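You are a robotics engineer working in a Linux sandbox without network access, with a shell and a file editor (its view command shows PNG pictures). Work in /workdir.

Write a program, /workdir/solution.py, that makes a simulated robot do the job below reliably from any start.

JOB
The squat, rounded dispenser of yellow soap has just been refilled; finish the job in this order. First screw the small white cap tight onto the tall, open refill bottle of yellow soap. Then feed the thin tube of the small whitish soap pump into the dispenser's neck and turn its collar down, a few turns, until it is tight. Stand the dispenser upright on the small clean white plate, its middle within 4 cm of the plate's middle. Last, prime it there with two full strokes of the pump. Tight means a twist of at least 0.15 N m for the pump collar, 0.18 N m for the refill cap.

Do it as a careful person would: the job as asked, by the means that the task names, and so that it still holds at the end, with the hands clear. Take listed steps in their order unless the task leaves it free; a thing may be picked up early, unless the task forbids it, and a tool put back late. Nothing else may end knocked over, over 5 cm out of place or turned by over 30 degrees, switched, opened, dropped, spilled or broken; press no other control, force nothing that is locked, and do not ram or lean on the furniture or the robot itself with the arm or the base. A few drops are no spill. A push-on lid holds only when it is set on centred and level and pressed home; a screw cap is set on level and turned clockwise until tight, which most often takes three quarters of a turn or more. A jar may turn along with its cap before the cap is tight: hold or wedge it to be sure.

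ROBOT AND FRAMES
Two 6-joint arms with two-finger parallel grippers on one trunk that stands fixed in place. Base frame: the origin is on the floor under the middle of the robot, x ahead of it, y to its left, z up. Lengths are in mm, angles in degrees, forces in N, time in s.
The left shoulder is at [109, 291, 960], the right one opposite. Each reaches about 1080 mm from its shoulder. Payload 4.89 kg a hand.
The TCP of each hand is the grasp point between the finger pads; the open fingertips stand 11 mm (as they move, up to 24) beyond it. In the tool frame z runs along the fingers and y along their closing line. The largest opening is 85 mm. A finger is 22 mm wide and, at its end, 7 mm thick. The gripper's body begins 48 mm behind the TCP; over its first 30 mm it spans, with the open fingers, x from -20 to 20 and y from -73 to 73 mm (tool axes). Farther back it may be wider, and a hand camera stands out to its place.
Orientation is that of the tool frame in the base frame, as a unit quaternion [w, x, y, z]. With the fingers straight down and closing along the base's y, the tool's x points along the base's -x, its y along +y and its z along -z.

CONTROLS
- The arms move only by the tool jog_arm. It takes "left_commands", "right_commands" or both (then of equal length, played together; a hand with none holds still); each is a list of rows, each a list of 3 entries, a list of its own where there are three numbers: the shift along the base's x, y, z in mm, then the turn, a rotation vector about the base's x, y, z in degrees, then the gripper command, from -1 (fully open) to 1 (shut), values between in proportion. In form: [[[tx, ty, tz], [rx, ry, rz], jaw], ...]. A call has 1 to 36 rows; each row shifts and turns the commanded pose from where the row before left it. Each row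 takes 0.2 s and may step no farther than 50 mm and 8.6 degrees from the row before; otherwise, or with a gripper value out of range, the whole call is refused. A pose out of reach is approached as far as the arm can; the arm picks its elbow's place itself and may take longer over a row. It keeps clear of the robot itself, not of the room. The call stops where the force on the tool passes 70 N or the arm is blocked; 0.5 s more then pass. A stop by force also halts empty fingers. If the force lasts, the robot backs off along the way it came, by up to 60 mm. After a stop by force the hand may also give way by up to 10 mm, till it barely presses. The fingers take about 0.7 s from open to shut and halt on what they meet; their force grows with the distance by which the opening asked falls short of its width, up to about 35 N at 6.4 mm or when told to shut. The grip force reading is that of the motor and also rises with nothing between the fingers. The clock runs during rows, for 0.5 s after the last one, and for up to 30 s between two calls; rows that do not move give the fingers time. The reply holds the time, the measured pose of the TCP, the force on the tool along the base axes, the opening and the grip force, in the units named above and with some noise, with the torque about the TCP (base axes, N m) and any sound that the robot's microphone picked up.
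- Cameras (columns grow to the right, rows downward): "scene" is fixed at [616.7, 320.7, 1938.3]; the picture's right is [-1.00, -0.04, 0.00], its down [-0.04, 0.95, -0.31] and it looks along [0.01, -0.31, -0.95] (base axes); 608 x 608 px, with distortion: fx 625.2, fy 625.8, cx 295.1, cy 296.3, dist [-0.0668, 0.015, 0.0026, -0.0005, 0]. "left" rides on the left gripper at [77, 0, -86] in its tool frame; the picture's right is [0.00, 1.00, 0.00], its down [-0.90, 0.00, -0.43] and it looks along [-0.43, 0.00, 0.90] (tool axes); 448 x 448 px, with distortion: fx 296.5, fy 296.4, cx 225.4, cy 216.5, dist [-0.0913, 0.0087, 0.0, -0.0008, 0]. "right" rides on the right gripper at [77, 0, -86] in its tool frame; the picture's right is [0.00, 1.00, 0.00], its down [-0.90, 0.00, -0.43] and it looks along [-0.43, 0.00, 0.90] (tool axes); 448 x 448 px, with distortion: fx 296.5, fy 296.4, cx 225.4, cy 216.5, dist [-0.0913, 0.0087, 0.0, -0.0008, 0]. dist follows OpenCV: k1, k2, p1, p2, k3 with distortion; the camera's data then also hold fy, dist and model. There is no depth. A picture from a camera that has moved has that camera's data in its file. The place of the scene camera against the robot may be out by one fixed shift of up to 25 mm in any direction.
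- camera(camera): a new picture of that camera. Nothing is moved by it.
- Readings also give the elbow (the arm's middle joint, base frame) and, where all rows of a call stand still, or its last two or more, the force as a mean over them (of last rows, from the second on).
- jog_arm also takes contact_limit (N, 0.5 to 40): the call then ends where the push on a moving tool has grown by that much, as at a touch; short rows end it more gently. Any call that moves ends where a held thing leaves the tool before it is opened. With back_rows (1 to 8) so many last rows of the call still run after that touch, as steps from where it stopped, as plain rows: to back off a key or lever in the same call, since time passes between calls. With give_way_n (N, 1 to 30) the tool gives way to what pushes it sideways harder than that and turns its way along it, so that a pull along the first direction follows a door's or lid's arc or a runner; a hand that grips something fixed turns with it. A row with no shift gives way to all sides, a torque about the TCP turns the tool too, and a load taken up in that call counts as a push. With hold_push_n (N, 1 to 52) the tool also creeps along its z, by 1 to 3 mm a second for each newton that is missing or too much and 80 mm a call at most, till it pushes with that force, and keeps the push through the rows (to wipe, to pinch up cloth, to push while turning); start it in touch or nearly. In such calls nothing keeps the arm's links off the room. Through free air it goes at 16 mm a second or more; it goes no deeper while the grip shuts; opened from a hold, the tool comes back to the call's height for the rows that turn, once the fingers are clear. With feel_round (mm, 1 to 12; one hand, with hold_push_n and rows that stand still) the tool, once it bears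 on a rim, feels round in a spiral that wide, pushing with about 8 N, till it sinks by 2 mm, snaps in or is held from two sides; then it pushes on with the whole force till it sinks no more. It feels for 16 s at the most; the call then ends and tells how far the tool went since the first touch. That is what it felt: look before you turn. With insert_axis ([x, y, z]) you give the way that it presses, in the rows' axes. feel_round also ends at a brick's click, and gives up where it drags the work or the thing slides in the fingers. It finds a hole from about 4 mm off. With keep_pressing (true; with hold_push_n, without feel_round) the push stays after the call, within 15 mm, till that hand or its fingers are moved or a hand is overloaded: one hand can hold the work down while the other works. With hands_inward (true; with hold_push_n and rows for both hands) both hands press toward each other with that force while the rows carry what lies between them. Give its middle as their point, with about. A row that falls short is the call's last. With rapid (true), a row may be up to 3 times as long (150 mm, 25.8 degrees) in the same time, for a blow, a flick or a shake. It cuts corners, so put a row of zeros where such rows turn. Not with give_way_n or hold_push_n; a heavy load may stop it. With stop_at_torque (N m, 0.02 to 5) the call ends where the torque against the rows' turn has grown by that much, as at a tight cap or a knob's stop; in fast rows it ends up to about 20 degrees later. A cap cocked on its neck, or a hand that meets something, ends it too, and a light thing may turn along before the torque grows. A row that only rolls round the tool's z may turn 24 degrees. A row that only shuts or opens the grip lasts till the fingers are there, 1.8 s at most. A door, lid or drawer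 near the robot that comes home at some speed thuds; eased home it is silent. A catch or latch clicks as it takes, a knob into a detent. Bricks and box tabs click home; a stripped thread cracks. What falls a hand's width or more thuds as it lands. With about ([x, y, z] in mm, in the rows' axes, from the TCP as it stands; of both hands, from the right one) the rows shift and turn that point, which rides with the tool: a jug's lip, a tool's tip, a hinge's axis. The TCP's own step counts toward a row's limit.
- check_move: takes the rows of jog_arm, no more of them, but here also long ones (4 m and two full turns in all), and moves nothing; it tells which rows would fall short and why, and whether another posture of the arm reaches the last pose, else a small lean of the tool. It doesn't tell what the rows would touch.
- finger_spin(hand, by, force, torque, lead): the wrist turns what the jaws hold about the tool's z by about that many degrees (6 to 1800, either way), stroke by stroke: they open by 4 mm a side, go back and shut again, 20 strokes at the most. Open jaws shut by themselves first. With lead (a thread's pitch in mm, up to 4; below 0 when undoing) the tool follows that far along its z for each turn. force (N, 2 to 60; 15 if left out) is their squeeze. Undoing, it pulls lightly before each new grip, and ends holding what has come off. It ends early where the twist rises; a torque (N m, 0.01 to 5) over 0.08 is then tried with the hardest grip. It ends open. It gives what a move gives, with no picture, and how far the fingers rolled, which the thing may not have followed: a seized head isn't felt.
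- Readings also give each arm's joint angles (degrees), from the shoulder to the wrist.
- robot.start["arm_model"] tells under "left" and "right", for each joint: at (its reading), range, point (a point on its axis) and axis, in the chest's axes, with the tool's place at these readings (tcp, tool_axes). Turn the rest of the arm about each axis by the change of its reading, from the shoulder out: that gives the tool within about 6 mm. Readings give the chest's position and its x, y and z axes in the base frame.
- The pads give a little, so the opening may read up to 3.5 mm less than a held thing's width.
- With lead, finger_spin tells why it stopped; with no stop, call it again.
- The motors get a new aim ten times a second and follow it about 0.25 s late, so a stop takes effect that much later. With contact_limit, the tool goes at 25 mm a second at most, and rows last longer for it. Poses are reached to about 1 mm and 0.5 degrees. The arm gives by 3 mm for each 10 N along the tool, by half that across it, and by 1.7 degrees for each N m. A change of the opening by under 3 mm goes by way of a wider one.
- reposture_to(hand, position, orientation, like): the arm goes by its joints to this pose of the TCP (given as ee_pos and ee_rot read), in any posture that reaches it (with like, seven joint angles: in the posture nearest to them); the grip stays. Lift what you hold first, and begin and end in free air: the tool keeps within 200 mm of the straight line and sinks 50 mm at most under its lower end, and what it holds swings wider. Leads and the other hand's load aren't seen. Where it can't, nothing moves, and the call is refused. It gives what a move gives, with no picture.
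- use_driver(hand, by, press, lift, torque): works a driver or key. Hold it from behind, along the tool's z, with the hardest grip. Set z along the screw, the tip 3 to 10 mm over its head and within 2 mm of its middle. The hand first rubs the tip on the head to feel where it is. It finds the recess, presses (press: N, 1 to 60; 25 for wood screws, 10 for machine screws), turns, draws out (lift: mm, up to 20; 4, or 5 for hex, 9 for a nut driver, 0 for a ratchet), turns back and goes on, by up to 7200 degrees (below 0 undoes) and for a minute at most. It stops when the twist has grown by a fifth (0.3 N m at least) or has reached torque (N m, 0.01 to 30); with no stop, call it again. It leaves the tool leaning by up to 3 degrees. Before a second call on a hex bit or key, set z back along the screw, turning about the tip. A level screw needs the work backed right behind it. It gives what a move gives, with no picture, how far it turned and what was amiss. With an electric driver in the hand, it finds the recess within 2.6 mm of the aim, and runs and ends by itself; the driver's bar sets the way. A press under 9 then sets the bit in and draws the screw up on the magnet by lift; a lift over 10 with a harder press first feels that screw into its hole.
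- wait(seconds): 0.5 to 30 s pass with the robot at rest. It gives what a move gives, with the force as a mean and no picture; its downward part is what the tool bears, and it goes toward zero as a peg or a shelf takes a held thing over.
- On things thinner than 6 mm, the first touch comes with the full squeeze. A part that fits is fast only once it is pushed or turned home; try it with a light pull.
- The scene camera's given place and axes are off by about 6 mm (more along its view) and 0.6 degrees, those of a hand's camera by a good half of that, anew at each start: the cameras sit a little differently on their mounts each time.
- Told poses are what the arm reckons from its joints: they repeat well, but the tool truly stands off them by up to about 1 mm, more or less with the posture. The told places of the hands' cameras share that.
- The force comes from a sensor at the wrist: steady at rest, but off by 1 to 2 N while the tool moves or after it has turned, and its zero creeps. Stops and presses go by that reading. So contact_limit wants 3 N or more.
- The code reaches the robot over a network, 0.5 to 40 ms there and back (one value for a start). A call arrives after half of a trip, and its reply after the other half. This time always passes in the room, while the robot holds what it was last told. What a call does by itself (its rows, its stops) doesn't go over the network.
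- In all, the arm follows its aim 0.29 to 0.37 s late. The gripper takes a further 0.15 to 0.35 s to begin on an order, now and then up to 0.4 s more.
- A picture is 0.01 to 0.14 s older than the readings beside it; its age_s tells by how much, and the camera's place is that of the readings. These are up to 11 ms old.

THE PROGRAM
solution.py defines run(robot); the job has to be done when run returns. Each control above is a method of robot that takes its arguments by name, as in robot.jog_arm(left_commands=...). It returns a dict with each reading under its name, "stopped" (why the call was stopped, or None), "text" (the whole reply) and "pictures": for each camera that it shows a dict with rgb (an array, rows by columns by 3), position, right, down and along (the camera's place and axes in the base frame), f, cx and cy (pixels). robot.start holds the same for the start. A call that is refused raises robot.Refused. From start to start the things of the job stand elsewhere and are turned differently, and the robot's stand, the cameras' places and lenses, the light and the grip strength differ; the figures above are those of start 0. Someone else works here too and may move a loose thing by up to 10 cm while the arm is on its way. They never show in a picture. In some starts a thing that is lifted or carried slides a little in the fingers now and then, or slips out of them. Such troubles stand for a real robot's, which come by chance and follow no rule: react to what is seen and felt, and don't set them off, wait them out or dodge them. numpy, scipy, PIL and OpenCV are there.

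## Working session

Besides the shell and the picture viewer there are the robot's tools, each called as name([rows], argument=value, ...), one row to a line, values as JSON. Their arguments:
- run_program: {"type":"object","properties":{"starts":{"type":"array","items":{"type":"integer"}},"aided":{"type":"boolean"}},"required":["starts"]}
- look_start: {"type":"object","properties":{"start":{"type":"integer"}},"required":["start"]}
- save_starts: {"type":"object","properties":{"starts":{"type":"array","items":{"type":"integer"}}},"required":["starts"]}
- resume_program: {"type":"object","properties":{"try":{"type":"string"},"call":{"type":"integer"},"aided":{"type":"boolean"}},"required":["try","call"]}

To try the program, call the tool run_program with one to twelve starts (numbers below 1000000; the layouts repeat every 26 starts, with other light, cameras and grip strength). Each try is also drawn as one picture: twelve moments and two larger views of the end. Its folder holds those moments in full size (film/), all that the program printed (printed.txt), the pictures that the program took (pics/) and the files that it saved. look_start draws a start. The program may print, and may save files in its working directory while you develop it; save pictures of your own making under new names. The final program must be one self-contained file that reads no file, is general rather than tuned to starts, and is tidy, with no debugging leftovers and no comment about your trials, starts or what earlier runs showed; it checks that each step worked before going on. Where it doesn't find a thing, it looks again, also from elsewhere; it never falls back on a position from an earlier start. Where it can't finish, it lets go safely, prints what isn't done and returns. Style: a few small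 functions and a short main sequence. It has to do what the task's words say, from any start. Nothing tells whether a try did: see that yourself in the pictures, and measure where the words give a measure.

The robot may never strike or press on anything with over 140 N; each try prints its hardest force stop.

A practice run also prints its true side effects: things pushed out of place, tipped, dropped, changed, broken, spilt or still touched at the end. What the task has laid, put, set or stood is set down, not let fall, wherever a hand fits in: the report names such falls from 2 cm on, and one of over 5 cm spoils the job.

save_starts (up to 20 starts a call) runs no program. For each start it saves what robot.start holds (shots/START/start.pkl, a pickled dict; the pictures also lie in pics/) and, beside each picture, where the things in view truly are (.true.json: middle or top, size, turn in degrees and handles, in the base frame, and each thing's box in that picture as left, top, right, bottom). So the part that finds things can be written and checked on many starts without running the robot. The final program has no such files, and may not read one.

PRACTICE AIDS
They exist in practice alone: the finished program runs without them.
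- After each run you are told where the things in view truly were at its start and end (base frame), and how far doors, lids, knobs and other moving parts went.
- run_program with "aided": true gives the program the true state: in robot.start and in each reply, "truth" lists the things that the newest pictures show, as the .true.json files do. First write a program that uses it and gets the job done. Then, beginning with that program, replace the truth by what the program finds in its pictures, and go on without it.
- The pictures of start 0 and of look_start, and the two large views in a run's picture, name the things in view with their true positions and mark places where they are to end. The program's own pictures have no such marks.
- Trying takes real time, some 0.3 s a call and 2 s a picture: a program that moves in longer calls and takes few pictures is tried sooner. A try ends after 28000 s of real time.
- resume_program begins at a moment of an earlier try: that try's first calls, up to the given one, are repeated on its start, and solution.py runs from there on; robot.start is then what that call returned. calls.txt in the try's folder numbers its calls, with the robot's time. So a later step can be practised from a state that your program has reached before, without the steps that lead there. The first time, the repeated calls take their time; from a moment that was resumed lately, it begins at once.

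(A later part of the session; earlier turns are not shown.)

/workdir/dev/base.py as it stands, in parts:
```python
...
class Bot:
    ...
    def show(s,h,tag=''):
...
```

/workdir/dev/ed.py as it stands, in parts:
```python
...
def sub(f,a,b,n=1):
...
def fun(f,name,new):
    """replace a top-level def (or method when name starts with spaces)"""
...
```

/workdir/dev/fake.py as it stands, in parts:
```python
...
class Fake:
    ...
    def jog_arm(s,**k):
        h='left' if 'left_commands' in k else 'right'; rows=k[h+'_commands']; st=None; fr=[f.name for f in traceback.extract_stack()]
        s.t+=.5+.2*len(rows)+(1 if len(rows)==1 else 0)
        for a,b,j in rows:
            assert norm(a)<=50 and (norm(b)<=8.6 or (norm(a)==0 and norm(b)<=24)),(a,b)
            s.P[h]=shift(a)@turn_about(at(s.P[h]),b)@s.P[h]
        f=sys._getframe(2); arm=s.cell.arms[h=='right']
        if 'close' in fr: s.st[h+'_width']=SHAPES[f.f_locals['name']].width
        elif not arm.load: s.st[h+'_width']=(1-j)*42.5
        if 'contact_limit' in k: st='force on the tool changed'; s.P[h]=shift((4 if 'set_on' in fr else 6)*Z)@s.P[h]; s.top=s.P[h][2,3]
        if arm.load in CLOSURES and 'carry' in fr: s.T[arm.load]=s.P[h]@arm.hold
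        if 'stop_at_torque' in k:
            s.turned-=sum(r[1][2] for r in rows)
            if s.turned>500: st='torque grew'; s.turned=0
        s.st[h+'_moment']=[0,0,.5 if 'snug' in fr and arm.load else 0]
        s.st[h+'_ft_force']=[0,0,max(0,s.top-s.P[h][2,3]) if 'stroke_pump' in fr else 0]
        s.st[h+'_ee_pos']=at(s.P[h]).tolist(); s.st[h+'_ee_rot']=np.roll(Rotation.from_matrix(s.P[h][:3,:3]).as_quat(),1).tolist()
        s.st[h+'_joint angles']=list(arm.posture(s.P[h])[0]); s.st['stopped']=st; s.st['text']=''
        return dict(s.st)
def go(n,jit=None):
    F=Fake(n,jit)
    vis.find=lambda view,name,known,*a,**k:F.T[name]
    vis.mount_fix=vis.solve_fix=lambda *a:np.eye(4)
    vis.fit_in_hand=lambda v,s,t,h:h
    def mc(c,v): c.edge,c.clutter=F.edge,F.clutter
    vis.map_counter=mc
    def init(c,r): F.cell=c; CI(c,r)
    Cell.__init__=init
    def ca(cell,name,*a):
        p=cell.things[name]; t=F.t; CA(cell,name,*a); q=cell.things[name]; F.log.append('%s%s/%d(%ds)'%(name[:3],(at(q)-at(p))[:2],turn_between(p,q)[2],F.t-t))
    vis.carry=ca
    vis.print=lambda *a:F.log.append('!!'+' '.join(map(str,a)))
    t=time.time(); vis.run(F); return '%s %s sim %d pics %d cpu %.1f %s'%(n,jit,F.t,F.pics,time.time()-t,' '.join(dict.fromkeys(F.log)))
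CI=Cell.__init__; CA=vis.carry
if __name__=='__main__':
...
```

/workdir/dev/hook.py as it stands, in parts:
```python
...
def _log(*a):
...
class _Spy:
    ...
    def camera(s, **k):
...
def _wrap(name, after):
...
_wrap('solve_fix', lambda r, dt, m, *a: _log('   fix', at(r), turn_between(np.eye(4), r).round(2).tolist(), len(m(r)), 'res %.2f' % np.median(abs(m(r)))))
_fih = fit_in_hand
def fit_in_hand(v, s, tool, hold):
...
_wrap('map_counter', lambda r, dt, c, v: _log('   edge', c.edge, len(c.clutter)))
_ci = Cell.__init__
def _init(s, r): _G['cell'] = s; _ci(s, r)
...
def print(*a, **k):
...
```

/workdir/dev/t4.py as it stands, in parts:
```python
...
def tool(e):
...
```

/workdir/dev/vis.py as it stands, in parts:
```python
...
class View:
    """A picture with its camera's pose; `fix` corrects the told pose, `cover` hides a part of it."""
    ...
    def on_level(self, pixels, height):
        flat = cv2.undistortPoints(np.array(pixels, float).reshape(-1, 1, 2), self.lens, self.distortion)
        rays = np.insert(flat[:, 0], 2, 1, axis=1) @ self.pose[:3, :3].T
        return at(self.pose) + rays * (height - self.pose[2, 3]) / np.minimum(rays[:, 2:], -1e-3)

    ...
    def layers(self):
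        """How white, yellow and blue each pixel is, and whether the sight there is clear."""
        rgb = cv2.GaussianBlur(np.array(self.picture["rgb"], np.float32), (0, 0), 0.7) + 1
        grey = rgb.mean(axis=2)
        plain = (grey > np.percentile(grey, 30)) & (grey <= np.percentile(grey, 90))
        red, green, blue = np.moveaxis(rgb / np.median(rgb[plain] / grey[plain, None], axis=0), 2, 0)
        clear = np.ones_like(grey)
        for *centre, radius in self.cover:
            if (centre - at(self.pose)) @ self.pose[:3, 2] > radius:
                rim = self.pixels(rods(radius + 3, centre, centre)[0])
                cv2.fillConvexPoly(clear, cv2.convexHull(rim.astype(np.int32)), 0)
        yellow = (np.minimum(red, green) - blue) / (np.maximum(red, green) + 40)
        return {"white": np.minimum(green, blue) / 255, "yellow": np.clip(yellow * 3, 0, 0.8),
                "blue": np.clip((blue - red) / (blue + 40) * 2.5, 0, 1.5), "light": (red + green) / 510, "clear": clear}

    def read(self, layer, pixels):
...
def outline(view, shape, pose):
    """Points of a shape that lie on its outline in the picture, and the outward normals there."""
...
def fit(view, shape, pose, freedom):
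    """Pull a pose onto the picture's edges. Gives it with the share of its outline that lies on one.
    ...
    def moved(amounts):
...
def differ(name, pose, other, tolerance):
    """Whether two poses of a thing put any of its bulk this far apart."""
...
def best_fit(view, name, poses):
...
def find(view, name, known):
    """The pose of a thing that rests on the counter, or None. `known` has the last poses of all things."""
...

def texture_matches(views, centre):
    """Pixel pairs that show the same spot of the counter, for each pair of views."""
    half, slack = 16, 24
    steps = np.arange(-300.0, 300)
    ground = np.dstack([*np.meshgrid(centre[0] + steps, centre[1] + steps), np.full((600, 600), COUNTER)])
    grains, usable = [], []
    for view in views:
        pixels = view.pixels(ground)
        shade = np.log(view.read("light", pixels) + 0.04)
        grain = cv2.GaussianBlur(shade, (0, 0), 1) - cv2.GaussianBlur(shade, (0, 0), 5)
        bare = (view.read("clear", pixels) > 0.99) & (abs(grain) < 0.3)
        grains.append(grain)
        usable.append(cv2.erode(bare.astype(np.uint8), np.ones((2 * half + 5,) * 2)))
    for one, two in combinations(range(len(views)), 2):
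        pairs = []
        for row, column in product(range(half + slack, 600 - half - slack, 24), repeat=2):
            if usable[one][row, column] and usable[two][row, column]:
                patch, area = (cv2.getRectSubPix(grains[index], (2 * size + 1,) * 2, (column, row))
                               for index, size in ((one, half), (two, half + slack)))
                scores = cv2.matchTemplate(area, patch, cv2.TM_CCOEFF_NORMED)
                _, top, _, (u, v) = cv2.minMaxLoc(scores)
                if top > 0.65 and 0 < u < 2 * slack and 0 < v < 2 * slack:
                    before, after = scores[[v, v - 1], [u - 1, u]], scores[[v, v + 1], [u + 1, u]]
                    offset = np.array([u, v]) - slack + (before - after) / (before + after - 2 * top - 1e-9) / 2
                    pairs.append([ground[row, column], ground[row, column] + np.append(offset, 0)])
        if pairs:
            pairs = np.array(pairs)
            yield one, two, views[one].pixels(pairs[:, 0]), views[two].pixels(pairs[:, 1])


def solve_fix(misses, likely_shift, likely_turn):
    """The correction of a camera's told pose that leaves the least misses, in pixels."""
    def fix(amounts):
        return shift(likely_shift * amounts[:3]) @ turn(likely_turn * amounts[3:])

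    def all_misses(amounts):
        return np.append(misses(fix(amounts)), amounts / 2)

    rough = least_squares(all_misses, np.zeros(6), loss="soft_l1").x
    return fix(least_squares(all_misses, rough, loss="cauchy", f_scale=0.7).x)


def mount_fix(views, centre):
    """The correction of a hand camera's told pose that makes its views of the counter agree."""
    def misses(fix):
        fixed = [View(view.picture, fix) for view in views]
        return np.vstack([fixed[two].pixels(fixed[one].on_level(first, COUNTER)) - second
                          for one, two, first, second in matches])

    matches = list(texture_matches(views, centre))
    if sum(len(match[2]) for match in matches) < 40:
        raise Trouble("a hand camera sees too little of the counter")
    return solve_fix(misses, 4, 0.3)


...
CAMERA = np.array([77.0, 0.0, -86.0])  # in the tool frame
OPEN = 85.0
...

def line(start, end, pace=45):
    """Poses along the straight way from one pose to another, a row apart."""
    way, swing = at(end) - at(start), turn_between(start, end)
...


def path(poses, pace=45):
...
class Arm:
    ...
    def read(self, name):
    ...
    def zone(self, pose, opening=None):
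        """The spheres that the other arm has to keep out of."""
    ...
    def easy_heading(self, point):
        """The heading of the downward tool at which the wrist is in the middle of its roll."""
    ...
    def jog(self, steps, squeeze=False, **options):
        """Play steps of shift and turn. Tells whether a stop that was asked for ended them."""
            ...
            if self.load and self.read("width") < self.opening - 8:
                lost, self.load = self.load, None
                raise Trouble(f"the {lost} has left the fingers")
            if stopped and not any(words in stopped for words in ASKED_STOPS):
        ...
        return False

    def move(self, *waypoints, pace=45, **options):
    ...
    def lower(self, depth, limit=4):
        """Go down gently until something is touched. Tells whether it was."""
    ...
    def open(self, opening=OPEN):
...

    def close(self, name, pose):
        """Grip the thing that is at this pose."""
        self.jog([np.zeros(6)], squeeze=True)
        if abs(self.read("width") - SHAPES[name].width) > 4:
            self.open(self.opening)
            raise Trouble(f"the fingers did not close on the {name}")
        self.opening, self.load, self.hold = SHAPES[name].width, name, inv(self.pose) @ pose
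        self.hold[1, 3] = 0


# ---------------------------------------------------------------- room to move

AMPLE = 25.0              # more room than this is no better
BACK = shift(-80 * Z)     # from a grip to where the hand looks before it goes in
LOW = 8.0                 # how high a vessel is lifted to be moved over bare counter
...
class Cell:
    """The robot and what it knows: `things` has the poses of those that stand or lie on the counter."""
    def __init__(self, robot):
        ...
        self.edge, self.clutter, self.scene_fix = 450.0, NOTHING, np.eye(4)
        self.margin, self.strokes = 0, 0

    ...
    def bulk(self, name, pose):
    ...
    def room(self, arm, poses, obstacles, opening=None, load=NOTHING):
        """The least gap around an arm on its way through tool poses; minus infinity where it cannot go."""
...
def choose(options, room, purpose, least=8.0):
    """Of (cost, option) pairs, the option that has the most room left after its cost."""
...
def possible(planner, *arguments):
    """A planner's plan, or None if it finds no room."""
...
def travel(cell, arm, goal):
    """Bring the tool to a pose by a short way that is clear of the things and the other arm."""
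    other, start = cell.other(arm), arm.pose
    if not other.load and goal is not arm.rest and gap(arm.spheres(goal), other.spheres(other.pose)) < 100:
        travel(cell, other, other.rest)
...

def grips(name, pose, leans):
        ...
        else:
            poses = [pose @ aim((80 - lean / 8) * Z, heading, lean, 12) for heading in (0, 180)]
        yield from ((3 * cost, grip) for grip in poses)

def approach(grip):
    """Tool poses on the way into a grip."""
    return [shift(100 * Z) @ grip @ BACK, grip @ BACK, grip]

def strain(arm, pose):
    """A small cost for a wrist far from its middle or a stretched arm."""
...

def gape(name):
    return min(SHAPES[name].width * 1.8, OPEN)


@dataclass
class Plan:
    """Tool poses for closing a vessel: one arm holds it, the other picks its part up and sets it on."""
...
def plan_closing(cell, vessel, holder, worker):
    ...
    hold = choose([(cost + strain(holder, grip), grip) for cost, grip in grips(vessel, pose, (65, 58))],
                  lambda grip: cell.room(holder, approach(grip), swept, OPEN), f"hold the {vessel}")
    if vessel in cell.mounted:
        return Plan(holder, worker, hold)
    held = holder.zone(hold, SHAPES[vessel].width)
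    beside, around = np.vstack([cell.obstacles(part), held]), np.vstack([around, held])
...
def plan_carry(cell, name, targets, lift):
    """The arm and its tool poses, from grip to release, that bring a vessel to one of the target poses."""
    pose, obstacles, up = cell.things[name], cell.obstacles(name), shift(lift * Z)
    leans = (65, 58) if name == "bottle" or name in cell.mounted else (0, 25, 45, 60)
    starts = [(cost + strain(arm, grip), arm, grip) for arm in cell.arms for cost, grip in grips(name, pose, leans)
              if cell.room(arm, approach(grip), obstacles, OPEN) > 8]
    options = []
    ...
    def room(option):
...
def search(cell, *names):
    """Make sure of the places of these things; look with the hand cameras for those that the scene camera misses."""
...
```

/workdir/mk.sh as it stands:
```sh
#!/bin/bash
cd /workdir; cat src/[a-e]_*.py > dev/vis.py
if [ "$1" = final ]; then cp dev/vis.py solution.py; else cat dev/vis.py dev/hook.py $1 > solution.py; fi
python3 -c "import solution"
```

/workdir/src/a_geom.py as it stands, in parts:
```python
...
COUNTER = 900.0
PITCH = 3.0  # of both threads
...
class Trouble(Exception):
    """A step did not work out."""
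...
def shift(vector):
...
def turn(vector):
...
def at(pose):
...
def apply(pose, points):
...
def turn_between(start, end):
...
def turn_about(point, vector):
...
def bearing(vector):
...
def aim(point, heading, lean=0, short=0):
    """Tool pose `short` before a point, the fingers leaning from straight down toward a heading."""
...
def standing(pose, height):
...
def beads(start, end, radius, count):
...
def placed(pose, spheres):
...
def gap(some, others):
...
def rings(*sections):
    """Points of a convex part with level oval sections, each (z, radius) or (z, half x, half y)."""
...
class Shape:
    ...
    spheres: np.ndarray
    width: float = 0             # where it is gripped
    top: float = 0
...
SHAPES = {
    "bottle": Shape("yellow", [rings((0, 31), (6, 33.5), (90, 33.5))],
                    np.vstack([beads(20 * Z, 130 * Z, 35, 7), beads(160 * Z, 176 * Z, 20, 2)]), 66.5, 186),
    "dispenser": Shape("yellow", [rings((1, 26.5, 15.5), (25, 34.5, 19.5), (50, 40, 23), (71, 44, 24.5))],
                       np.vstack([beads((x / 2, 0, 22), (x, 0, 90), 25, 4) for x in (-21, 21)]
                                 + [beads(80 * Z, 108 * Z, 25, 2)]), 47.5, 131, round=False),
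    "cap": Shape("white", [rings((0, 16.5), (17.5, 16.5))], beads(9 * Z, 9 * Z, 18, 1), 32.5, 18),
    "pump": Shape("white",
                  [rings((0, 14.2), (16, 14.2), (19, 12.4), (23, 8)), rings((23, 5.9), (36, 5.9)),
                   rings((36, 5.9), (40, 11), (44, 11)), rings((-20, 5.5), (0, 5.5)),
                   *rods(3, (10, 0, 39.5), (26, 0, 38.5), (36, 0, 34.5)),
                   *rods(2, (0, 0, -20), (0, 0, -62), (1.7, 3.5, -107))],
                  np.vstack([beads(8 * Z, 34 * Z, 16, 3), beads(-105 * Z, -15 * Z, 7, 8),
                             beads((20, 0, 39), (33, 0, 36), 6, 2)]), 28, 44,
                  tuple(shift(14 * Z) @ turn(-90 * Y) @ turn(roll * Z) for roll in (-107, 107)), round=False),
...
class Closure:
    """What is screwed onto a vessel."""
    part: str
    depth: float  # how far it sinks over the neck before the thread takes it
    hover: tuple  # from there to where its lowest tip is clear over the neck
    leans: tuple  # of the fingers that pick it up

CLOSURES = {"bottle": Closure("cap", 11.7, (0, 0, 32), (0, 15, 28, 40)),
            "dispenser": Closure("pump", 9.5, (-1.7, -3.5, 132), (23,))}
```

View /workdir/v/a.png

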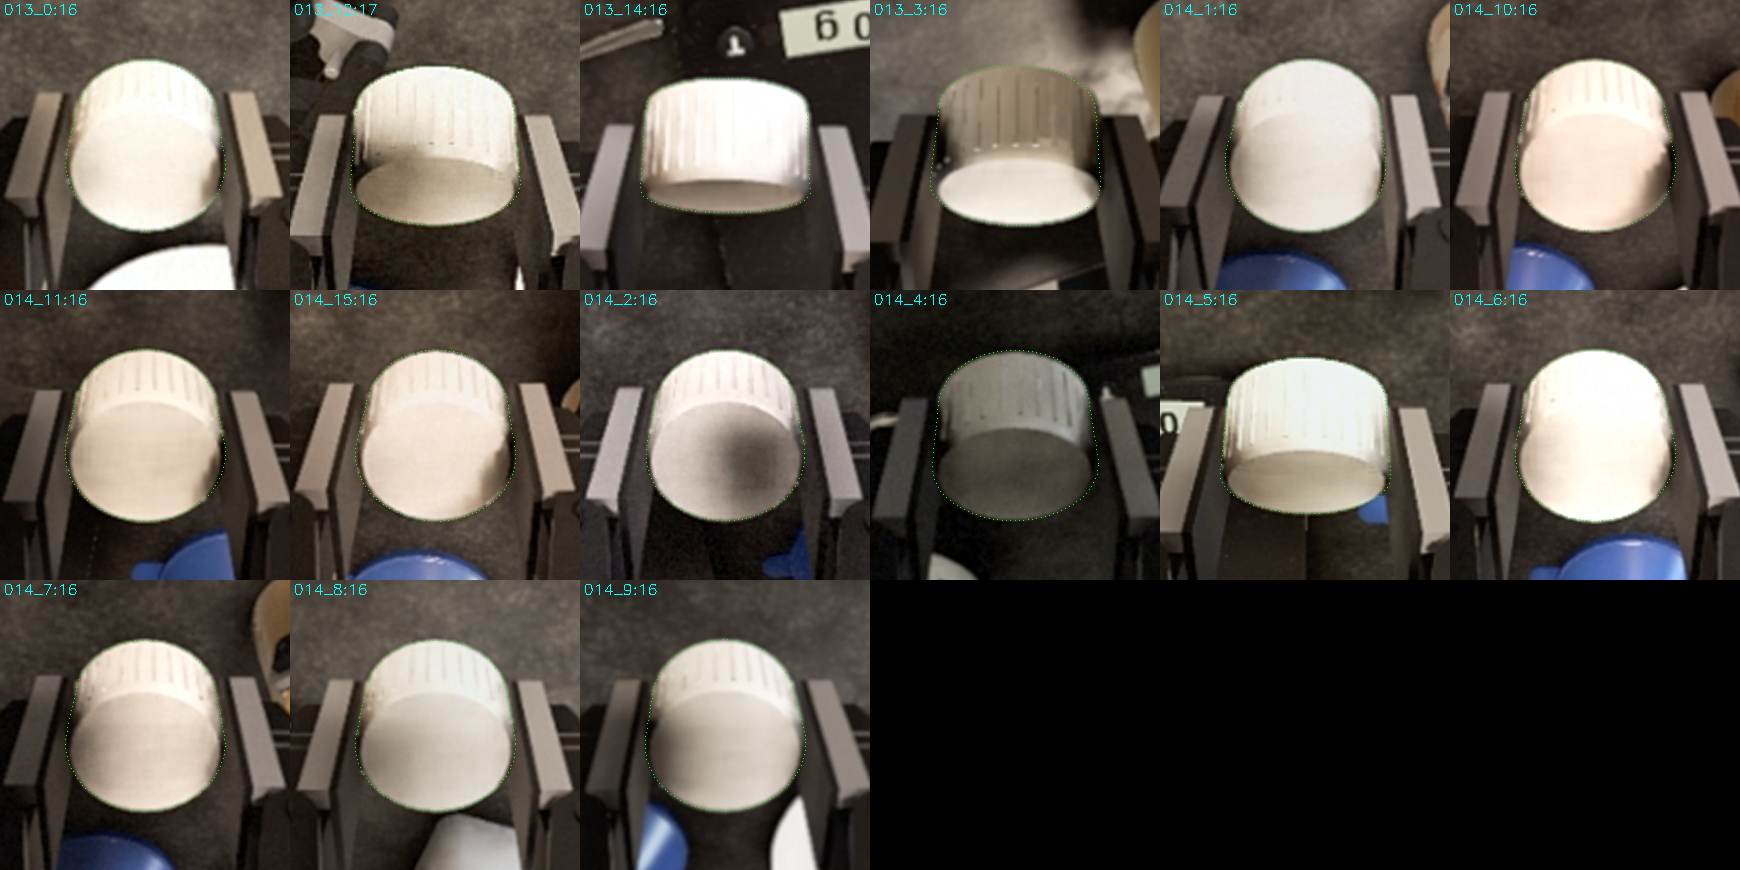

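```bash
cd /workdir && cat > dev/sm.py <<'EOF'
import re,glob,sys,numpy as np
for d in sorted(glob.glob('runs/'+sys.argv[1])):
    try: T=open(d+'/trace.txt').read().split('\n')
    except FileNotFoundError: continue
    out=d[5:].replace('start','')
    for w in ('cap_bottle','fit_pump'):
        z=[]; turned=0; j=None; sn=[]
        for l in T:
            if w not in l or 'PIC' in l or 'PRINT' in l: continue
            m=re.search(r' (\S+) (\d+) \[([^]]*)\] F \[([^]]*)\] Mz (\S+) w (\S+) j7 (\S+)',l)
            if not m: continue
            f=m[1]; p=np.array(m[3].split(','),float); j7=float(m[7])
            if re.search('(set_on|seat)',f) and 'screw' not in f and ('force on the tool' in l or f.endswith(('set_on','seat'))): z.append((p,'s' if 'it sank' in l else 't' if 'force on' in l else '-'))
            if f.endswith('screw>roll') and float(m[6])<36: turned+=abs(j7-j)
            if f.endswith('snug>open'): m0=float(m[5]); sn=[]
            if f.endswith('snug'): sn.append(float(m[5])-m0)
            j=j7
        out+=' | '+' '.join('%s%.1f/%.1f'%(k,(p-z[-1][0])[2],np.linalg.norm((p-z[-1][0])[:2])) for p,k in z)+' turned %d snug %d %.2f'%(turned,len(sn),sn[-1] if sn else 0)
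    print(out)
EOF
python3 dev/sm.py '01[34]*'
```

```text
013_0 | t0.0/0.0 turned 451 snug 3 0.64 | t7.1/1.1 s0.0/0.0 turned 558 snug 4 0.65
013_12 | t11.7/2.4 s0.0/0.0 turned 455 snug 5 0.42 | t7.3/1.5 s0.0/0.0 turned 542 snug 3 0.55
013_14 | t0.0/0.0 turned 448 snug 4 0.63 | t6.9/1.6 s0.0/0.0 turned 554 snug 5 0.41
013_3 | t0.0/0.0 turned 446 snug 4 0.51 | t6.8/3.5 s0.0/0.0 turned 537 snug 10 0.39
014_1 | t11.8/2.0 s0.0/0.0 turned 450 snug 3 0.49 | t7.3/1.6 s0.0/0.0 turned 544 snug 5 0.45
014_10 | t0.0/0.0 turned 446 snug 4 0.59 | t6.9/2.3 s0.0/0.0 turned 543 snug 4 0.59
014_11 | t0.0/0.0 turned 450 snug 4 0.61 | t6.8/2.2 s0.0/0.0 turned 533 snug 4 0.40
014_13 |  turned 0 snug 0 0.00 |  turned 0 snug 0 0.00
014_15 | t11.6/1.4 s0.0/0.0 turned 452 snug 6 0.56 | t7.2/0.7 s0.0/0.0 turned 555 snug 1 0.57
014_2 | t11.8/6.0 -11.9/3.7 s0.0/0.0 turned 452 snug 5 0.42 | t7.0/1.5 s0.0/0.0 turned 535 snug 5 0.79
014_4 | t0.0/0.0 turned 446 snug 6 0.51 | t6.8/1.4 s0.0/0.0 turned 542 snug 3 0.40
014_5 | t11.2/2.6 s0.0/0.0 turned 446 snug 4 0.65 | t7.3/1.7 s0.0/0.0 turned 544 snug 6 0.67
014_6 | t0.0/0.0 turned 444 snug 2 0.55 | t8.2/3.0 s0.0/0.0 turned 538 snug 5 0.39
014_7 | t11.7/2.2 -0.0/0.0 turned 447 snug 8 0.53 | t6.9/3.6 s0.0/0.0 turned 531 snug 6 0.54
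014_8 | t11.7/1.0 s0.0/0.0 turned 450 snug 3 0.46 | t7.3/5.2 s7.1/6.0 s0.0/0.0 turned 534 snug 5 0.51
014_9 | t11.5/1.8 s0.0/0.0 turned 447 snug 5 0.47 | t6.8/1.7 s0.0/0.0 turned 544 snug 6 0.46
```

```bash
cd /workdir && python3 - <<'EOF'
import sys; sys.path.insert(0,'dev')
from ed import *
# ---- shapes
sub(A,'''    width: float = 0             # where it is gripped''','''    widths: tuple = ()           # where it is gripped''')
sub(A,'66.5, 186)','(65.5,), 186)')
sub(A,'47.5, 131, round','(47.5, 24), 128.5, round')
sub(A,'[rings((0, 16.5), (17.5, 16.5))], beads(9 * Z, 9 * Z, 18, 1), 32.5, 18)','[rings((0, 16.4), (16.5, 16.4), (17.8, 15.5))], beads(9 * Z, 9 * Z, 18, 1), (32.5,), 18)')
sub(A,'rings((0, 14.2), (16, 14.2), (19','rings((1, 13.8), (16, 13.8), (19')
sub(A,'(40, 11), (44, 11)','(40, 11.2), (44, 11.2)')
sub(A,'(36, 0, 34.5)','(37, 0, 34.5)')
sub(A,']), 28, 44,',']), (28,), 44,')
sub(A,'"pump", 9.5, (-1.7, -3.5, 132), (23,)','"pump", 7, (-1.7, -3.5, 132), (25,)')
# ---- vision
sub(B,'''        return {"white": np.minimum(green, blue) / 255, "yellow": np.clip(yellow * 3, 0, 0.8),''','''        return {"white": np.minimum(green, blue) / 255, "yellow": np.clip(yellow * 3, 0, 0.8), "tint": yellow,''')
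fun(B,'fit_in_hand','''
def find_mouth(view, vessel, pose):
    """A vessel's pose as told by its open mouth, a disc of deeper yellow; None if that does not show."""
    steps = np.arange(-10, 10, 0.25)
    offsets = np.array(list(product(steps, steps, [0])))
    inner, outer = (view.read("tint", view.pixels(at(pose) + offsets[:, None] + rings((SHAPES[vessel].top - 7, radius))))
                    for radius in CLOSURES[vessel].mouth + np.array([-0.7, 0.7]))
    scores = np.tanh((inner - outer) / 0.04).mean(axis=1)
    return shift(offsets[scores.argmax()]) @ pose if scores.max() > 0.65 else None


def tube_shows(view, pose, aside):
    """Whether the end of the pump's tube stands out against its backdrop, where this pose puts it."""
    tube = apply(pose, np.linspace((1.2, 2.3, -92), (1.6, 3.3, -104), 8))
    left, middle, right = view.read("light", view.pixels(np.array([tube + side * aside for side in (-4, 0, 4)])))
    return np.median(middle / (np.maximum(left, right) + 0.01)) > 1.1


def fit_in_hand(view, name, tool, hold):
    """The pose in the tool frame of a held cap or pump, which may have slid along the pads; None if unclear."""
    shape, last = SHAPES[name], tool @ hold
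    across, closing, along = tool[:3, :3].T
    freedom = np.array([[*3 * across, 0, 0, 0], [*3 * along, 0, 0, 0], [*0.5 * closing, 0, 0, 0],
                        [0, 0, 0, *closing], [0, 0, 0, *last[:3, 2]]])[:4 if shape.round else 5]
    for tilt in (0, -4, 4, -8, 8):
        pose, quality = fit(view, shape, turn_about(apply(last, shape.top * Z), tilt * closing) @ last, freedom)
        if quality > 0.7 and (name == "cap" or tube_shows(view, pose, closing)):
            return inv(tool) @ pose
    return None


def has_slid(before, now, name, tool, hold):
    """Whether a held vessel's soap shows elsewhere in the hand camera's picture than it did before."""
    region = np.zeros(now.layers["tint"].shape, np.uint8)
    points = apply(tool @ hold, np.vstack(SHAPES[name].parts) * (0.8, 0.8, 1.3) - 12 * Z)
    cv2.fillConvexPoly(region, cv2.convexHull(now.pixels(points).astype(np.int32)), 1)
    some, others = (view.layers["yellow"][region > 0] > 0.55 for view in (before, now))
    return (some != others).sum() / (some.sum() + 1)
''')
fun(B,'texture_matches','''
def grain_map(view, ground):
    """The counter's fine grain at a grid of points, and where nothing else is near."""
    pixels = view.pixels(ground)
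    shade = np.log(view.read("light", pixels) + 0.04)
    grain = cv2.GaussianBlur(shade, (0, 0), 1) - cv2.GaussianBlur(shade, (0, 0), 5)
    bare = (view.read("clear", pixels) > 0.99) & (abs(grain) < 0.3)
    return grain, cv2.erode(bare.astype(np.uint8), np.ones((37, 37)))


def grain_matches(one, two, centre):
    """The pixels at which two views show the same spots of the counter."""
    steps, slack, pairs = np.arange(-320.0, 320), 52, []
    ground = np.dstack([*np.meshgrid(centre[0] + steps, centre[1] + steps), np.full((640, 640), COUNTER)])
    (grain, bare), (other_grain, other_bare) = grain_map(one, ground), grain_map(two, ground)
    for row, column in product(range(70, 571, 25), repeat=2):
        if bare[row, column] and other_bare[row, column]:
            scores = cv2.matchTemplate(cv2.getRectSubPix(other_grain, (33 + 2 * slack,) * 2, (column, row)),
                                       cv2.getRectSubPix(grain, (33, 33), (column, row)), cv2.TM_CCOEFF_NORMED)
            _, top, _, (u, v) = cv2.minMaxLoc(scores)
            if top > 0.65 and 0 < u < 2 * slack and 0 < v < 2 * slack:
                before, after = scores[[v, v - 1], [u - 1, u]], scores[[v, v + 1], [u + 1, u]]
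                offset = np.array([u, v]) - slack + (before - after) / (before + after - 2 * top - 1e-9) / 2
                pairs.append([ground[row, column], ground[row, column] + np.append(offset, 0)])
    pairs = np.reshape(pairs, (-1, 2, 3))
    return one.pixels(pairs[:, 0]), two.pixels(pairs[:, 1])
''')
sub(B,'''    return fix(least_squares(all_misses, rough, loss="cauchy", f_scale=0.7).x)''','''    exact = fix(least_squares(all_misses, rough, loss="cauchy", f_scale=0.7).x)
    if (norm(misses(exact), axis=1) < 1).sum() < 40:
        raise Trouble("the cameras' views of the counter do not agree")
    return exact''')
fun(B,'mount_fix','''
def mount_fix(views, centre):
    """The correction of a hand camera's told pose that makes its views of the counter agree."""
    def misses(fix):
        return np.vstack([View(two.picture, fix).pixels(View(one.picture, fix).on_level(first, COUNTER)) - second
                          for one, two, first, second in matches])

    matches = [(one, two, *grain_matches(one, two, centre)) for one, two in combinations(views, 2)]
    return solve_fix(misses, 4, 0.3)
''')
sub(B,'''        flat = cv2.undistortPoints(np.array(pixels, float).reshape(-1, 1, 2), self.lens, self.distortion)
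''','''        pixels = np.array(pixels, float).reshape(-1, 1, 2)
        flat = cv2.undistortPoints(pixels, self.lens, self.distortion) if len(pixels) else pixels
''')
sub(A,'''    part: str
''','''    part: str
    mouth: float  # the radius of the vessel's opening
''')
sub(A,'Closure("cap", 11.7','Closure("cap", 12.3, 11.7'); sub(A,'Closure("pump", 7','Closure("pump", 10, 7')
# ---- arm
sub(C,'''                lost, self.load = self.load, None
                raise Trouble(f"the {lost} has left the fingers")''','''                raise Trouble(f"the {self.load} has slipped out of the grip")''')
fun(C,'    close','''
    def close(self, name, pose):
        """Grip the thing that is at this pose."""
        self.jog([np.zeros(6)], squeeze=True)
        self.opening, self.load, self.hold = round(float(self.read("width"))), name, inv(self.pose) @ pose
        self.hold[1, 3] = 0
        if min(abs(self.opening - width) for width in SHAPES[name].widths) > 4:
            raise Trouble(f"the fingers did not close on the {name}")

    def release(self, back=80):
        self.open(gape(self.load))
        self.move(self.pose @ shift(-back * Z), pace=15)
''')
fun(D,'gape','')
sub(C,'def line(','''def gape(name):
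    """How wide the fingers open to take a thing."""
    return min(SHAPES[name].widths[0] + 24, OPEN)


def line(''')
sub(D,'SHAPES[vessel].width)','SHAPES[vessel].widths[0])')
sub(D,'swept, OPEN)','swept, gape(vessel))')
sub(D,'obstacles, OPEN)','obstacles, gape(name))',0)
sub(D,'shift(100 * Z) @ grip @ BACK','shift(120 * Z) @ grip @ BACK')
sub(D,'''        else:
            poses = [pose @ aim((80''','''        elif lean == "neck":
            poses = [aim(at(pose) + 137 * Z, heading) for heading in range(0, 360, 30)]
        else:
            poses = [pose @ aim((80''')
sub(D,'(0, 25, 45, 60)','(0, 25, 45, 60, "neck")')
sub(D,'''        self.margin, self.strokes = 0, 0''','''        self.margin, self.strokes, self.homes = 0, 0, {}''')
sub(D,'''    other, start = cell.other(arm), arm.pose
''','''    other, start = cell.other(arm), arm.pose
''')
EOF
cat > src/e_steps.py <<'EOF'
# ---------------------------------------------------------------- looking

def survey(cell):
    """Bring the places of all loose things up to date with the scene camera. Gives the names of those seen."""
    view, seen = cell.view(), set()
    used = [CLOSURES[vessel].part for vessel in cell.mounted]
    for name in SHAPES:
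        if name not in used and (pose := find(view, name, cell.things)) is not None:
            seen.add(name)
            cell.things[name] = pose
    return seen


def look_down(cell, arm, point, height):
    """A view from about straight above a point, the fingers this high over it."""
    other = cell.other(arm)
    obstacles = np.vstack([cell.obstacles(), other.zone(other.pose if other.load else other.rest)])
    poses = [(lean / 5, aim(point, heading, lean, height) @ shift(-(70 + lean) * X))
             for lean, heading in product((0, 20, 40), range(0, 360, 20))]
    travel(cell, arm, choose([(cost + strain(arm, pose) + len(line(arm.pose, pose)) / 4, pose) for cost, pose in poses],
                             lambda pose: cell.room(arm, [pose], obstacles), "look from above"))
    return cell.view(arm)


def search(cell, *names):
    """Make sure of the places of these things; look with the hand cameras for those that the scene camera misses."""
    missing = set(names) - survey(cell)
    spots = [at(cell.things[name]) for name in missing if name in cell.things]
    spots += [np.array([cell.edge + x, y, COUNTER]) for x, y in product((90, 260), (-130, -380, 130, 380))]
    for spot in spots:
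        if missing:
            view = look_down(cell, cell.arms[int(spot[1] < 0)], spot, 260)
            found = {name: pose for name in missing if (pose := find(view, name, cell.things)) is not None}
            cell.things.update(found)
            missing -= set(found)
    if missing:
        raise Trouble(f"cannot find the {' and the '.join(missing)}")


def confirm(cell, view, name, tolerance):
    """Make sure that a thing is still about where it was. Gives its pose as it is seen now."""
    pose, quality = best_fit(view, name, [cell.things[name]])
    if quality < 0.4 or differ(name, pose, cell.things[name], tolerance):
        raise Trouble(f"the {name} is no longer where it was")
    return pose


def watch(cell):
    """Make sure that nothing in the scene camera's sight has been moved."""
    view = cell.view()
    for name, pose in cell.things.items():
        pixels = view.pixels(apply(pose, outline(view, SHAPES[name], pose)[0]))
        if all(arm.load != name for arm in cell.arms) and view.read("clear", pixels[None]).mean() > 0.7:
            confirm(cell, view, name, 15)


def inspect_load(cell, arm, near):
    """Hold a cap or pump against bare counter, near a tool pose, and see how it sits in the fingers."""
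    other, load = cell.other(arm), placed(arm.hold, SHAPES[arm.load].spheres)
    obstacles = np.vstack([cell.obstacles(), other.zone(other.pose)])

    def cost(pose):
        eye = np.append(apply(pose, CAMERA), 0)
        ray = placed(pose, load)[placed(pose, load)[:, 2].argmin()] - eye
        behind = np.array([eye + ray * (COUNTER + z - eye[2]) / min(ray[2], -1) for z in (0, 40, 80, 120)])
        crowded = max(-gap(behind, cell.obstacles()), abs(behind[0, 0] - cell.edge - 130) - 110, -15)
        return min(crowded, 40) + norm(at(pose) - at(near)) / 4

    poses = [shift((x, y, 0)) @ near for x, y in product(range(-80, 81, 40), repeat=2)]
    for pose in [pose for pose in sorted(poses, key=cost) if cell.room(arm, [pose], obstacles, load=load) > 4][:6:2]:
        travel(cell, arm, pose)
        hold = fit_in_hand(View(cell.view(arm).picture, arm.camera_fix), arm.load, arm.pose, arm.hold)
        if hold is not None:
            arm.hold = hold
            return
    raise Trouble(f"cannot see how the {arm.load} sits in the fingers")


# ---------------------------------------------------------------- handling

def take(cell, arm, name, grip):
    """Go near a thing, looking on the way whether it is still there, and grip it."""
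    above, before, _ = approach(grip)
    arm.opening = gape(name)
    travel(cell, arm, above)
    watch(cell)
    arm.move(before, pace=30)
    seen = confirm(cell, cell.view(arm), name, 12)
    if name not in CLOSURES:
        cell.things[name], grip = seen, seen @ inv(cell.things[name]) @ grip
    arm.move(grip @ shift(-70 * Z), grip, pace=12)
    arm.close(name, cell.things[name])
    cell.things[name] = arm.pose @ arm.hold


def cross_rim(cell, arm, way, gripped):
    """Bring a lifted vessel over the plate's rim, if its way leads there; stay short of the plate if it hangs too low."""
    steps, plate = path(way, 6), cell.things["plate"]
    over = [norm(apply(step @ arm.hold, rings((0, 32, 19))) - at(plate), axis=1).min() < 114 for step in steps]
    if over[-1] and not over[0]:
        rim = over.index(True)
        try:
            for leg in (steps[:rim], steps[rim:rim + 5]):
                arm.move(*leg[::-3][::-1])
                watch(cell)
                has_slid(gripped, cell.view(arm), arm.load, arm.pose, arm.hold)
        except Trouble:
            arm.move(steps[rim - 1], pace=10)
            raise
        return steps[rim + 4:]
    return steps


def carry(cell, name, arm, way):
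    """Bring a vessel along a planned way, low over the counter, and set it down gently."""
    lift = (way[1] - way[0])[2, 3]
    take(cell, arm, name, way[0])
    gripped = cell.view(arm)
    try:
        arm.move(shift(lift * Z) @ arm.pose, pace=5)
        arm.move(*cross_rim(cell, arm, way[1:4], gripped)[::-3][::-1])
    finally:
        arm.lower(lift + 14, 5)
        cell.things[name] = standing(arm.pose @ arm.hold, COUNTER)
    clear_hands(cell)
    search(cell, name)


def make_room(cell, planner, vessel, *arguments):
    """A planner's plan for a vessel, which is first moved a little if there is no room where it stands."""
    plan, pose = possible(planner, cell, vessel, *arguments), cell.things[vessel]
    if plan:
        return plan
    yaws = [0] if SHAPES[vessel].round else range(-90, 90, 30)
    moves = sorted(product(range(-200, 201, 40), range(-280, 281, 40), yaws), key=lambda move: norm(np.multiply(move, (1, 1, 0.5))))
    for x, y, yaw in moves[1:]:
        trial, target = copy(cell), shift((x, y, 0)) @ pose @ turn(yaw * Z)
        trial.things, trial.margin = {**cell.things, vessel: target}, 10
        if target[0, 3] > cell.edge + 70 and gap(cell.bulk(vessel, target), cell.obstacles(vessel)) > AMPLE \
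                and possible(planner, trial, vessel, *arguments) and (move := possible(plan_carry, cell, vessel, [target], LOW)):
            cell.homes.setdefault(vessel, pose)
            carry(cell, vessel, *move)
            break
    return planner(cell, vessel, *arguments)


def seat_part(cell, arm, vessel):
    """Lower the held cap or pump over the vessel's neck, down to where the thread begins."""
    def height():
        return (arm.pose @ arm.hold - seat)[2, 3]

    closure = CLOSURES[vessel]
    seat = shift(at(cell.things[vessel]) + (SHAPES[vessel].top - closure.depth) * Z)
    seat = seat @ turn(bearing((arm.pose @ arm.hold)[:3, 0]) * Z)
    hover, near, home = (seat @ shift(offset) @ inv(arm.hold) for offset in (closure.hover, 28 * Z, -6 * Z))
    arm.move(hover, pace=20)
    touched = arm.move(near, home, pace=4.5, contact_limit=4)
    first = height()
    for radius in (0, 3, 6, 9):
        if not touched or height() > closure.depth + 25:
            break
        if radius:
            arm.jog([np.zeros(6)] * 3, hold_push_n=5, feel_round=radius, insert_axis=[0, 0, -1])
        if height() < closure.depth - (1.5 if first - height() > 4.5 else 6):
            cell.mounted[vessel] = inv(cell.things[vessel]) @ seat
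            return
    raise Trouble(f"the {closure.part} did not go over the neck")


def set_on(cell, plan, vessel):
    """Pick up the vessel's cap or pump and set it on the neck; if that fails, lay it back."""
    arm, closure = plan.worker, CLOSURES[vessel]
    take(cell, arm, closure.part, plan.pick)
    picked, hover = arm.pose, shift(closure.hover[2] * Z) @ plan.put
    del cell.things[closure.part]
    try:
        arm.move(picked @ BACK, pace=20)
        inspect_load(cell, arm, hover)
        seat_part(cell, arm, vessel)
    except Trouble:
        if arm.read("width") > 3:
            arm.opening = round(float(arm.read("width")))
            arm.move(shift((hover - arm.pose)[2, 3] * Z) @ arm.pose, pace=10)
            travel(cell, arm, picked @ BACK)
            arm.move(picked, pace=4, contact_limit=4)
        raise
    arm.release(SHAPES[closure.part].top + 12)


def snug(arm):
    """Turn the held part on in small steps until the twist at rest shows that it is tight."""
    name = arm.load
    arm.open(arm.opening + 6)
    slack, twists = arm.read("moment")[2], []
    arm.close(name, arm.pose)
    while len(twists) < 18 and max(twists, default=0) < 0.38:
        arm.jog([[0, 0, 0, 0, 0, -2]] + [np.zeros(6)] * 2)
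        twists.append(arm.read("moment")[2] - slack)
    return twists[-1] >= 0.38 or min(twists[-5:]) > 0.21


def screw(cell, arm, vessel):
    """Turn the part that sits on a held vessel clockwise, stroke by stroke, until it is tight."""
    part, seat = CLOSURES[vessel].part, cell.things[vessel] @ cell.mounted[vessel]
    clear, easy = SHAPES[part].top + 6, arm.easy_heading(at(seat))
    heading = easy + 90 if SHAPES[part].round else easy + 150 - (easy + 150 - bearing(seat[:3, 0])) % 180
    point, turned = at(seat) + 28 * Z, 0
    arm.opening = gape(part)
    travel(cell, arm, aim(point, heading, 0, clear))
    while turned < 1100:
        arm.move(aim(point - turned / 360 * PITCH * Z, heading), pace=15)
        arm.close(part, arm.pose)
        wrist = arm.read("joint angles")[-1]
        stiff = arm.roll(easy - 90 - heading, 12, hold_push_n=4, stop_at_torque=0.3)
        tight = stiff and snug(arm)
        stroke = abs(arm.read("joint angles")[-1] - wrist)
        turned, heading = turned + stroke, heading - stroke
        cell.mounted[vessel] = cell.mounted[vessel] @ turn(-stroke * Z)
        arm.release(clear)
        if tight:
            return
        if heading < easy - 20:
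            arm.roll(180)
            heading += 180
    raise Trouble(f"the {part} turns without getting tight")


def close_vessel(cell, vessel):
    search(cell, vessel, *([] if vessel in cell.mounted else [CLOSURES[vessel].part]))
    plan = make_room(cell, plan_either_way, vessel)
    take(cell, plan.holder, vessel, plan.hold)
    if vessel not in cell.mounted:
        pose = cell.things[vessel]
        pose = find_mouth(look_down(cell, plan.worker, apply(pose, SHAPES[vessel].top * Z), 60), vessel, pose)
        if pose is None:
            raise Trouble(f"the mouth of the {vessel} does not show")
        cell.things[vessel] = pose
        set_on(cell, plan, vessel)
    screw(cell, plan.worker, vessel)


def stroke_pump(arm, top):
    """Press the pump's head from this tool pose down to its stop and let it come up again."""
    arm.move(shift(5 * Z) @ top, pace=5)
    idle = arm.read("ft_force")[2]
    arm.move(shift(-18 * Z) @ top, pace=4)
    depth = 18
    while arm.read("ft_force")[2] - idle < 18 and depth < 28:
        arm.jog([[0, 0, -2, 0, 0, 0]] + [np.zeros(6)] * 2)
        depth += 2
    full = (top - arm.pose)[2, 3] > 10 and arm.read("ft_force")[2] - idle > 15
    arm.jog([[0, 0, (depth + 6) / 6, 0, 0, 0]] * 6 + [np.zeros(6)] * 3)
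    if not full:
        raise Trouble("the pump did not make a full stroke")


def clear_hands(cell):
    """Let go of whatever is held, and take both arms back."""
    for arm in sorted(cell.arms, key=lambda each: each.load in CLOSURES):
        if arm.load:
            arm.release()
        if norm(at(arm.pose) - at(arm.rest)) > 5:
            travel(cell, arm, arm.rest)


# ---------------------------------------------------------------- the job

def calibrate(cell):
    """Correct the hand cameras by the counter's grain, then the scene camera by what they see of it."""
    scene, points, pixels = cell.view(), [], []
    for arm in cell.arms:
        centre, views = np.array([680, 200, COUNTER + 270]) * arm.mirror, []
        for side, roll in ((55, 70), (-55, 70), (-55, -70), (55, -70)) * arm.mirror[1:2]:
            travel(cell, arm, aim(centre + side * Y, arm.easy_heading(centre) + roll))
            views.append(cell.view(arm))
        travel(cell, arm, arm.rest)
        arm.camera_fix = mount_fix(views, centre)
        for view in (View(view.picture, arm.camera_fix, view.cover) for view in views):
            near, far = grain_matches(view, scene, centre)
            points.append(view.on_level(near, COUNTER))
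            pixels.append(far)
    cell.scene_fix = solve_fix(lambda fix: View(scene.picture, fix).pixels(np.vstack(points)) - np.vstack(pixels), 8, 0.25)


def map_counter(cell):
    """Find the counter's front edge, the things of the job and whatever else stands behind them."""
    view, ground = cell.view(), np.dstack([*np.meshgrid(np.arange(380.0, 1200, 4), np.arange(-600.0, 700, 4))])
    shade = np.log(view.read("light", view.pixels(np.insert(ground, 2, COUNTER, axis=2))) + 0.04)[60:260, :75]
    cell.edge = ground[0, np.argmax(np.median(shade[:, :-3] - shade[:, 3:], axis=0)) + 2, 0]
    search(cell, "bottle", "dispenser", "cap", "pump", "plate")
    bare = View(view.picture, cell.scene_fix, np.vstack([view.cover, cell.obstacles() + (0, 0, 0, 18)]))
    points = np.insert(ground[::8, ::8], 2, COUNTER + 50, axis=2)
    pixels = bare.pixels(points)
    taken = (bare.read("white", pixels) > 0.55) & (bare.read("clear", pixels) > 0.99) & (points[..., 0] > cell.edge + 250)
    taken &= norm(points - at(cell.things["plate"]), axis=2) > 120
    cell.clutter = np.vstack([np.insert(points[taken] + z * Z, 3, 30, axis=1) for z in (-20, 30)])


def cap_bottle(cell):
    close_vessel(cell, "bottle")


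def return_bottle(cell):
    if "bottle" in cell.homes:
        search(cell, "bottle")
        carry(cell, "bottle", *plan_carry(cell, "bottle", [cell.homes["bottle"]], LOW))


def fit_pump(cell):
    close_vessel(cell, "dispenser")


def stand_on_plate(cell):
    def off_middle():
        return norm(at(cell.things["dispenser"] - cell.things["plate"])[:2]) > 20

    search(cell, "dispenser", "plate")
    if off_middle():
        targets = [cell.things["plate"] @ shift(6 * Z) @ turn(yaw * Z) for yaw in range(0, 360, 20)]
        carry(cell, "dispenser", *make_room(cell, plan_carry, "dispenser", targets, 28))
    if off_middle():
        raise Trouble("the dispenser is not in the middle of the plate")
    cell.things["dispenser"] = confirm_on_plate = standing(cell.things["dispenser"], COUNTER + 6)


def prime(cell):
    stand_on_plate(cell)
    head = at(cell.things["dispenser"]) + 161 * Z
    options = [(abs(lean - 45) / 5 + strain(arm, pose) + len(line(arm.pose, pose)) / 4, (arm, pose, heading))
               for arm, heading, lean in product(cell.arms, range(-80, 81, 10), (35, 45, 55))
               for pose in [aim(head + 20 * Z, heading, lean) @ shift((-11, 0, -24))]]

    def approach(pose, heading):
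        return [shift(-90 * turn(heading * Z)[:3, 0]) @ pose, pose, shift(-40 * Z) @ pose]

    arm, over, heading = choose(options, lambda option: cell.room(option[0], approach(*option[1:]), cell.obstacles("dispenser")),
                                "press the pump")
    arm.opening = OPEN
    travel(cell, arm, approach(over, heading)[0])
    confirm(cell, cell.view(arm), "dispenser", 12)
    arm.opening = 0
    arm.move(over, pace=15)
    if not arm.lower(28, 3):
        raise Trouble("the pump's head was not felt")
    top = arm.pose
    while cell.strokes < 2:
        stroke_pump(arm, top)
        cell.strokes += 1
    arm.move(shift(20 * Z) @ arm.pose @ BACK)


STEPS = ((calibrate, "align the cameras"), (map_counter, "find the things"),
         (cap_bottle, "screw the cap onto the refill bottle"), (return_bottle, "leave the refill bottle in its place"),
         (fit_pump, "screw the pump into the dispenser"), (stand_on_plate, "stand the dispenser on the plate"),
         (prime, "prime the pump with two strokes"), (stand_on_plate, "leave the dispenser on the plate"))


def attempt(cell, step, tries=5):
    """Do a step, beginning with free hands, and anew after trouble. Tells whether it worked."""
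    for _ in range(tries):
        try:
            clear_hands(cell)
            step(cell)
            return True
        except (Trouble, cell.robot.Refused) as trouble:
            print(f"{step.__name__}: {trouble}")
    return False


def run(robot):
    cell = Cell(robot)
    for index, (step, _) in enumerate(STEPS):
        if not attempt(cell, step):
            attempt(cell, clear_hands)
            print("Not done: " + "; ".join(words for _, words in STEPS[index:]))
            return
EOF
python3 - <<'EOF'
import sys; sys.path.insert(0,'dev')
from ed import *
sub(E,' = confirm_on_plate = ',' = ')
H='dev/hook.py'
s=open(H).read()
a=s.index('_fih = fit_in_hand'); b=s.index('_ci = Cell')
s=s[:a]+'''_wrap('fit_in_hand', lambda r, dt, v, s, tool, hold: _log('   in hand', at(hold), '->', None if r is None else (at(r), turn_between(hold, r))))
_wrap('map_counter', lambda r, dt, c: _log('   edge', c.edge, len(c.clutter)))
_wrap('has_slid', lambda r, dt, *a: _log('   slid', r))
_wrap('find_mouth', lambda r, dt, v, n, p: _log('   mouth', None if r is None else at(r - p)))
_cf = confirm
def confirm(cell, view, name, tol):
    p, q = best_fit(view, name, [cell.things[name]]); _log('   confirm', name, 'q%.2f' % q, 'd%.1f' % norm(at(p - cell.things[name])), tol)
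    return _cf(cell, view, name, tol)
'''+s[b:]
open(H,'w').write(s)
F='dev/fake.py'
sub(F,'''    def mc(c,v): c.edge,c.clutter=F.edge,F.clutter
    vis.map_counter=mc
''','''    def mc(c): c.edge,c.clutter=F.edge+12,F.clutter; survey(c)
    vis.STEPS=((mc,'map'),)+ST[2:]
    vis.confirm=lambda c,v,n,t:F.T[n]; vis.watch=lambda c:None; vis.find_mouth=lambda v,n,p:p; vis.has_slid=lambda *a:0
''')
sub(F,'CI=Cell.__init__;','ST=vis.STEPS; CI=Cell.__init__;')
sub(F,"['name']].width","['name']].widths[0]")
sub(F,"(4 if 'set_on' in fr else 6)","(14 if 'carry' in fr else 6)")
EOF
./mk.sh; python3 dev/fake.py | cut -d' ' -f1,9- | sed -E 's/ ?dis\[[^]]*\][^ ]*$//; s/\([0-9]*s\)//g; s/  */ /g' | paste -sd'|';  python3 dev/fake.py 100 204 | grep -E '!!'
```

```text
0 !!fit_pump: there is no room to turn the pump !!Not done: screw the pump into the dispenser; stand the dispenser on the plate; prime the pump with two strokes; leave the dispenser on the plate|1 dis[-40. 0.]/59|2|3|4|5 dis[-80. -0.]/59|6 dis[ 0. -40.]/59 dis[-0. 0.]/-29|7 dis[-40. -0.]/59 dis[-0. 0.]/-30|8|9 dis[ 40. -80.]/-60|10 dis[-40. -40.]/0|11 dis[0. 0.]/59 dis[-0. 0.]/-29|12|13 dis[ 40. -40.]/-59|14 bot[-40. 0.]/0 bot[40. 0.]/0|15 dis[-40. -0.]/-29 dis[0. 0.]/-29|16|17|18 dis[40. 0.]/-90|19|20|21|22 dis[ 40. -40.]/30|23 dis[-40. 40.]/-60|24 dis[ -0. -40.]/60 dis[0. 0.]/-30|25 dis[ 40. -80.]/30 dis[0. 0.]/-30
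0 104 sim 90 pics 11 cpu 11.9 dispenser [689. 206.] !!fit_pump: there is no room to turn the pump !!Not done: screw the pump into the dispenser; stand the dispenser on the plate; prime the pump with two strokes; leave the dispenser on the plate
0 130 sim 92 pics 11 cpu 12.2 dispenser [759. 283.] !!fit_pump: there is no room to turn the pump !!Not done: screw the pump into the dispenser; stand the dispenser on the plate; prime the pump with two strokes; leave the dispenser on the plate
5 135 sim 89 pics 11 cpu 19.7 bottle [638. -82.] !!fit_pump: there is no room to hold the dispenser !!Not done: screw the pump into the dispenser; stand the dispenser on the plate; prime the pump with two strokes; leave the dispenser on the plate
0 156 sim 90 pics 11 cpu 13.6 plate [986.  81.] !!fit_pump: there is no room to turn the pump !!Not done: screw the pump into the dispenser; stand the dispenser on the plate; prime the pump with two strokes; leave the dispenser on the plate
0 182 sim 90 pics 11 cpu 14.5 dispenser [722. 200.] !!fit_pump: there is no room to turn the pump !!Not done: screw the pump into the dispenser; stand the dispenser on the plate; prime the pump with two strokes; leave the dispenser on the plate
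```

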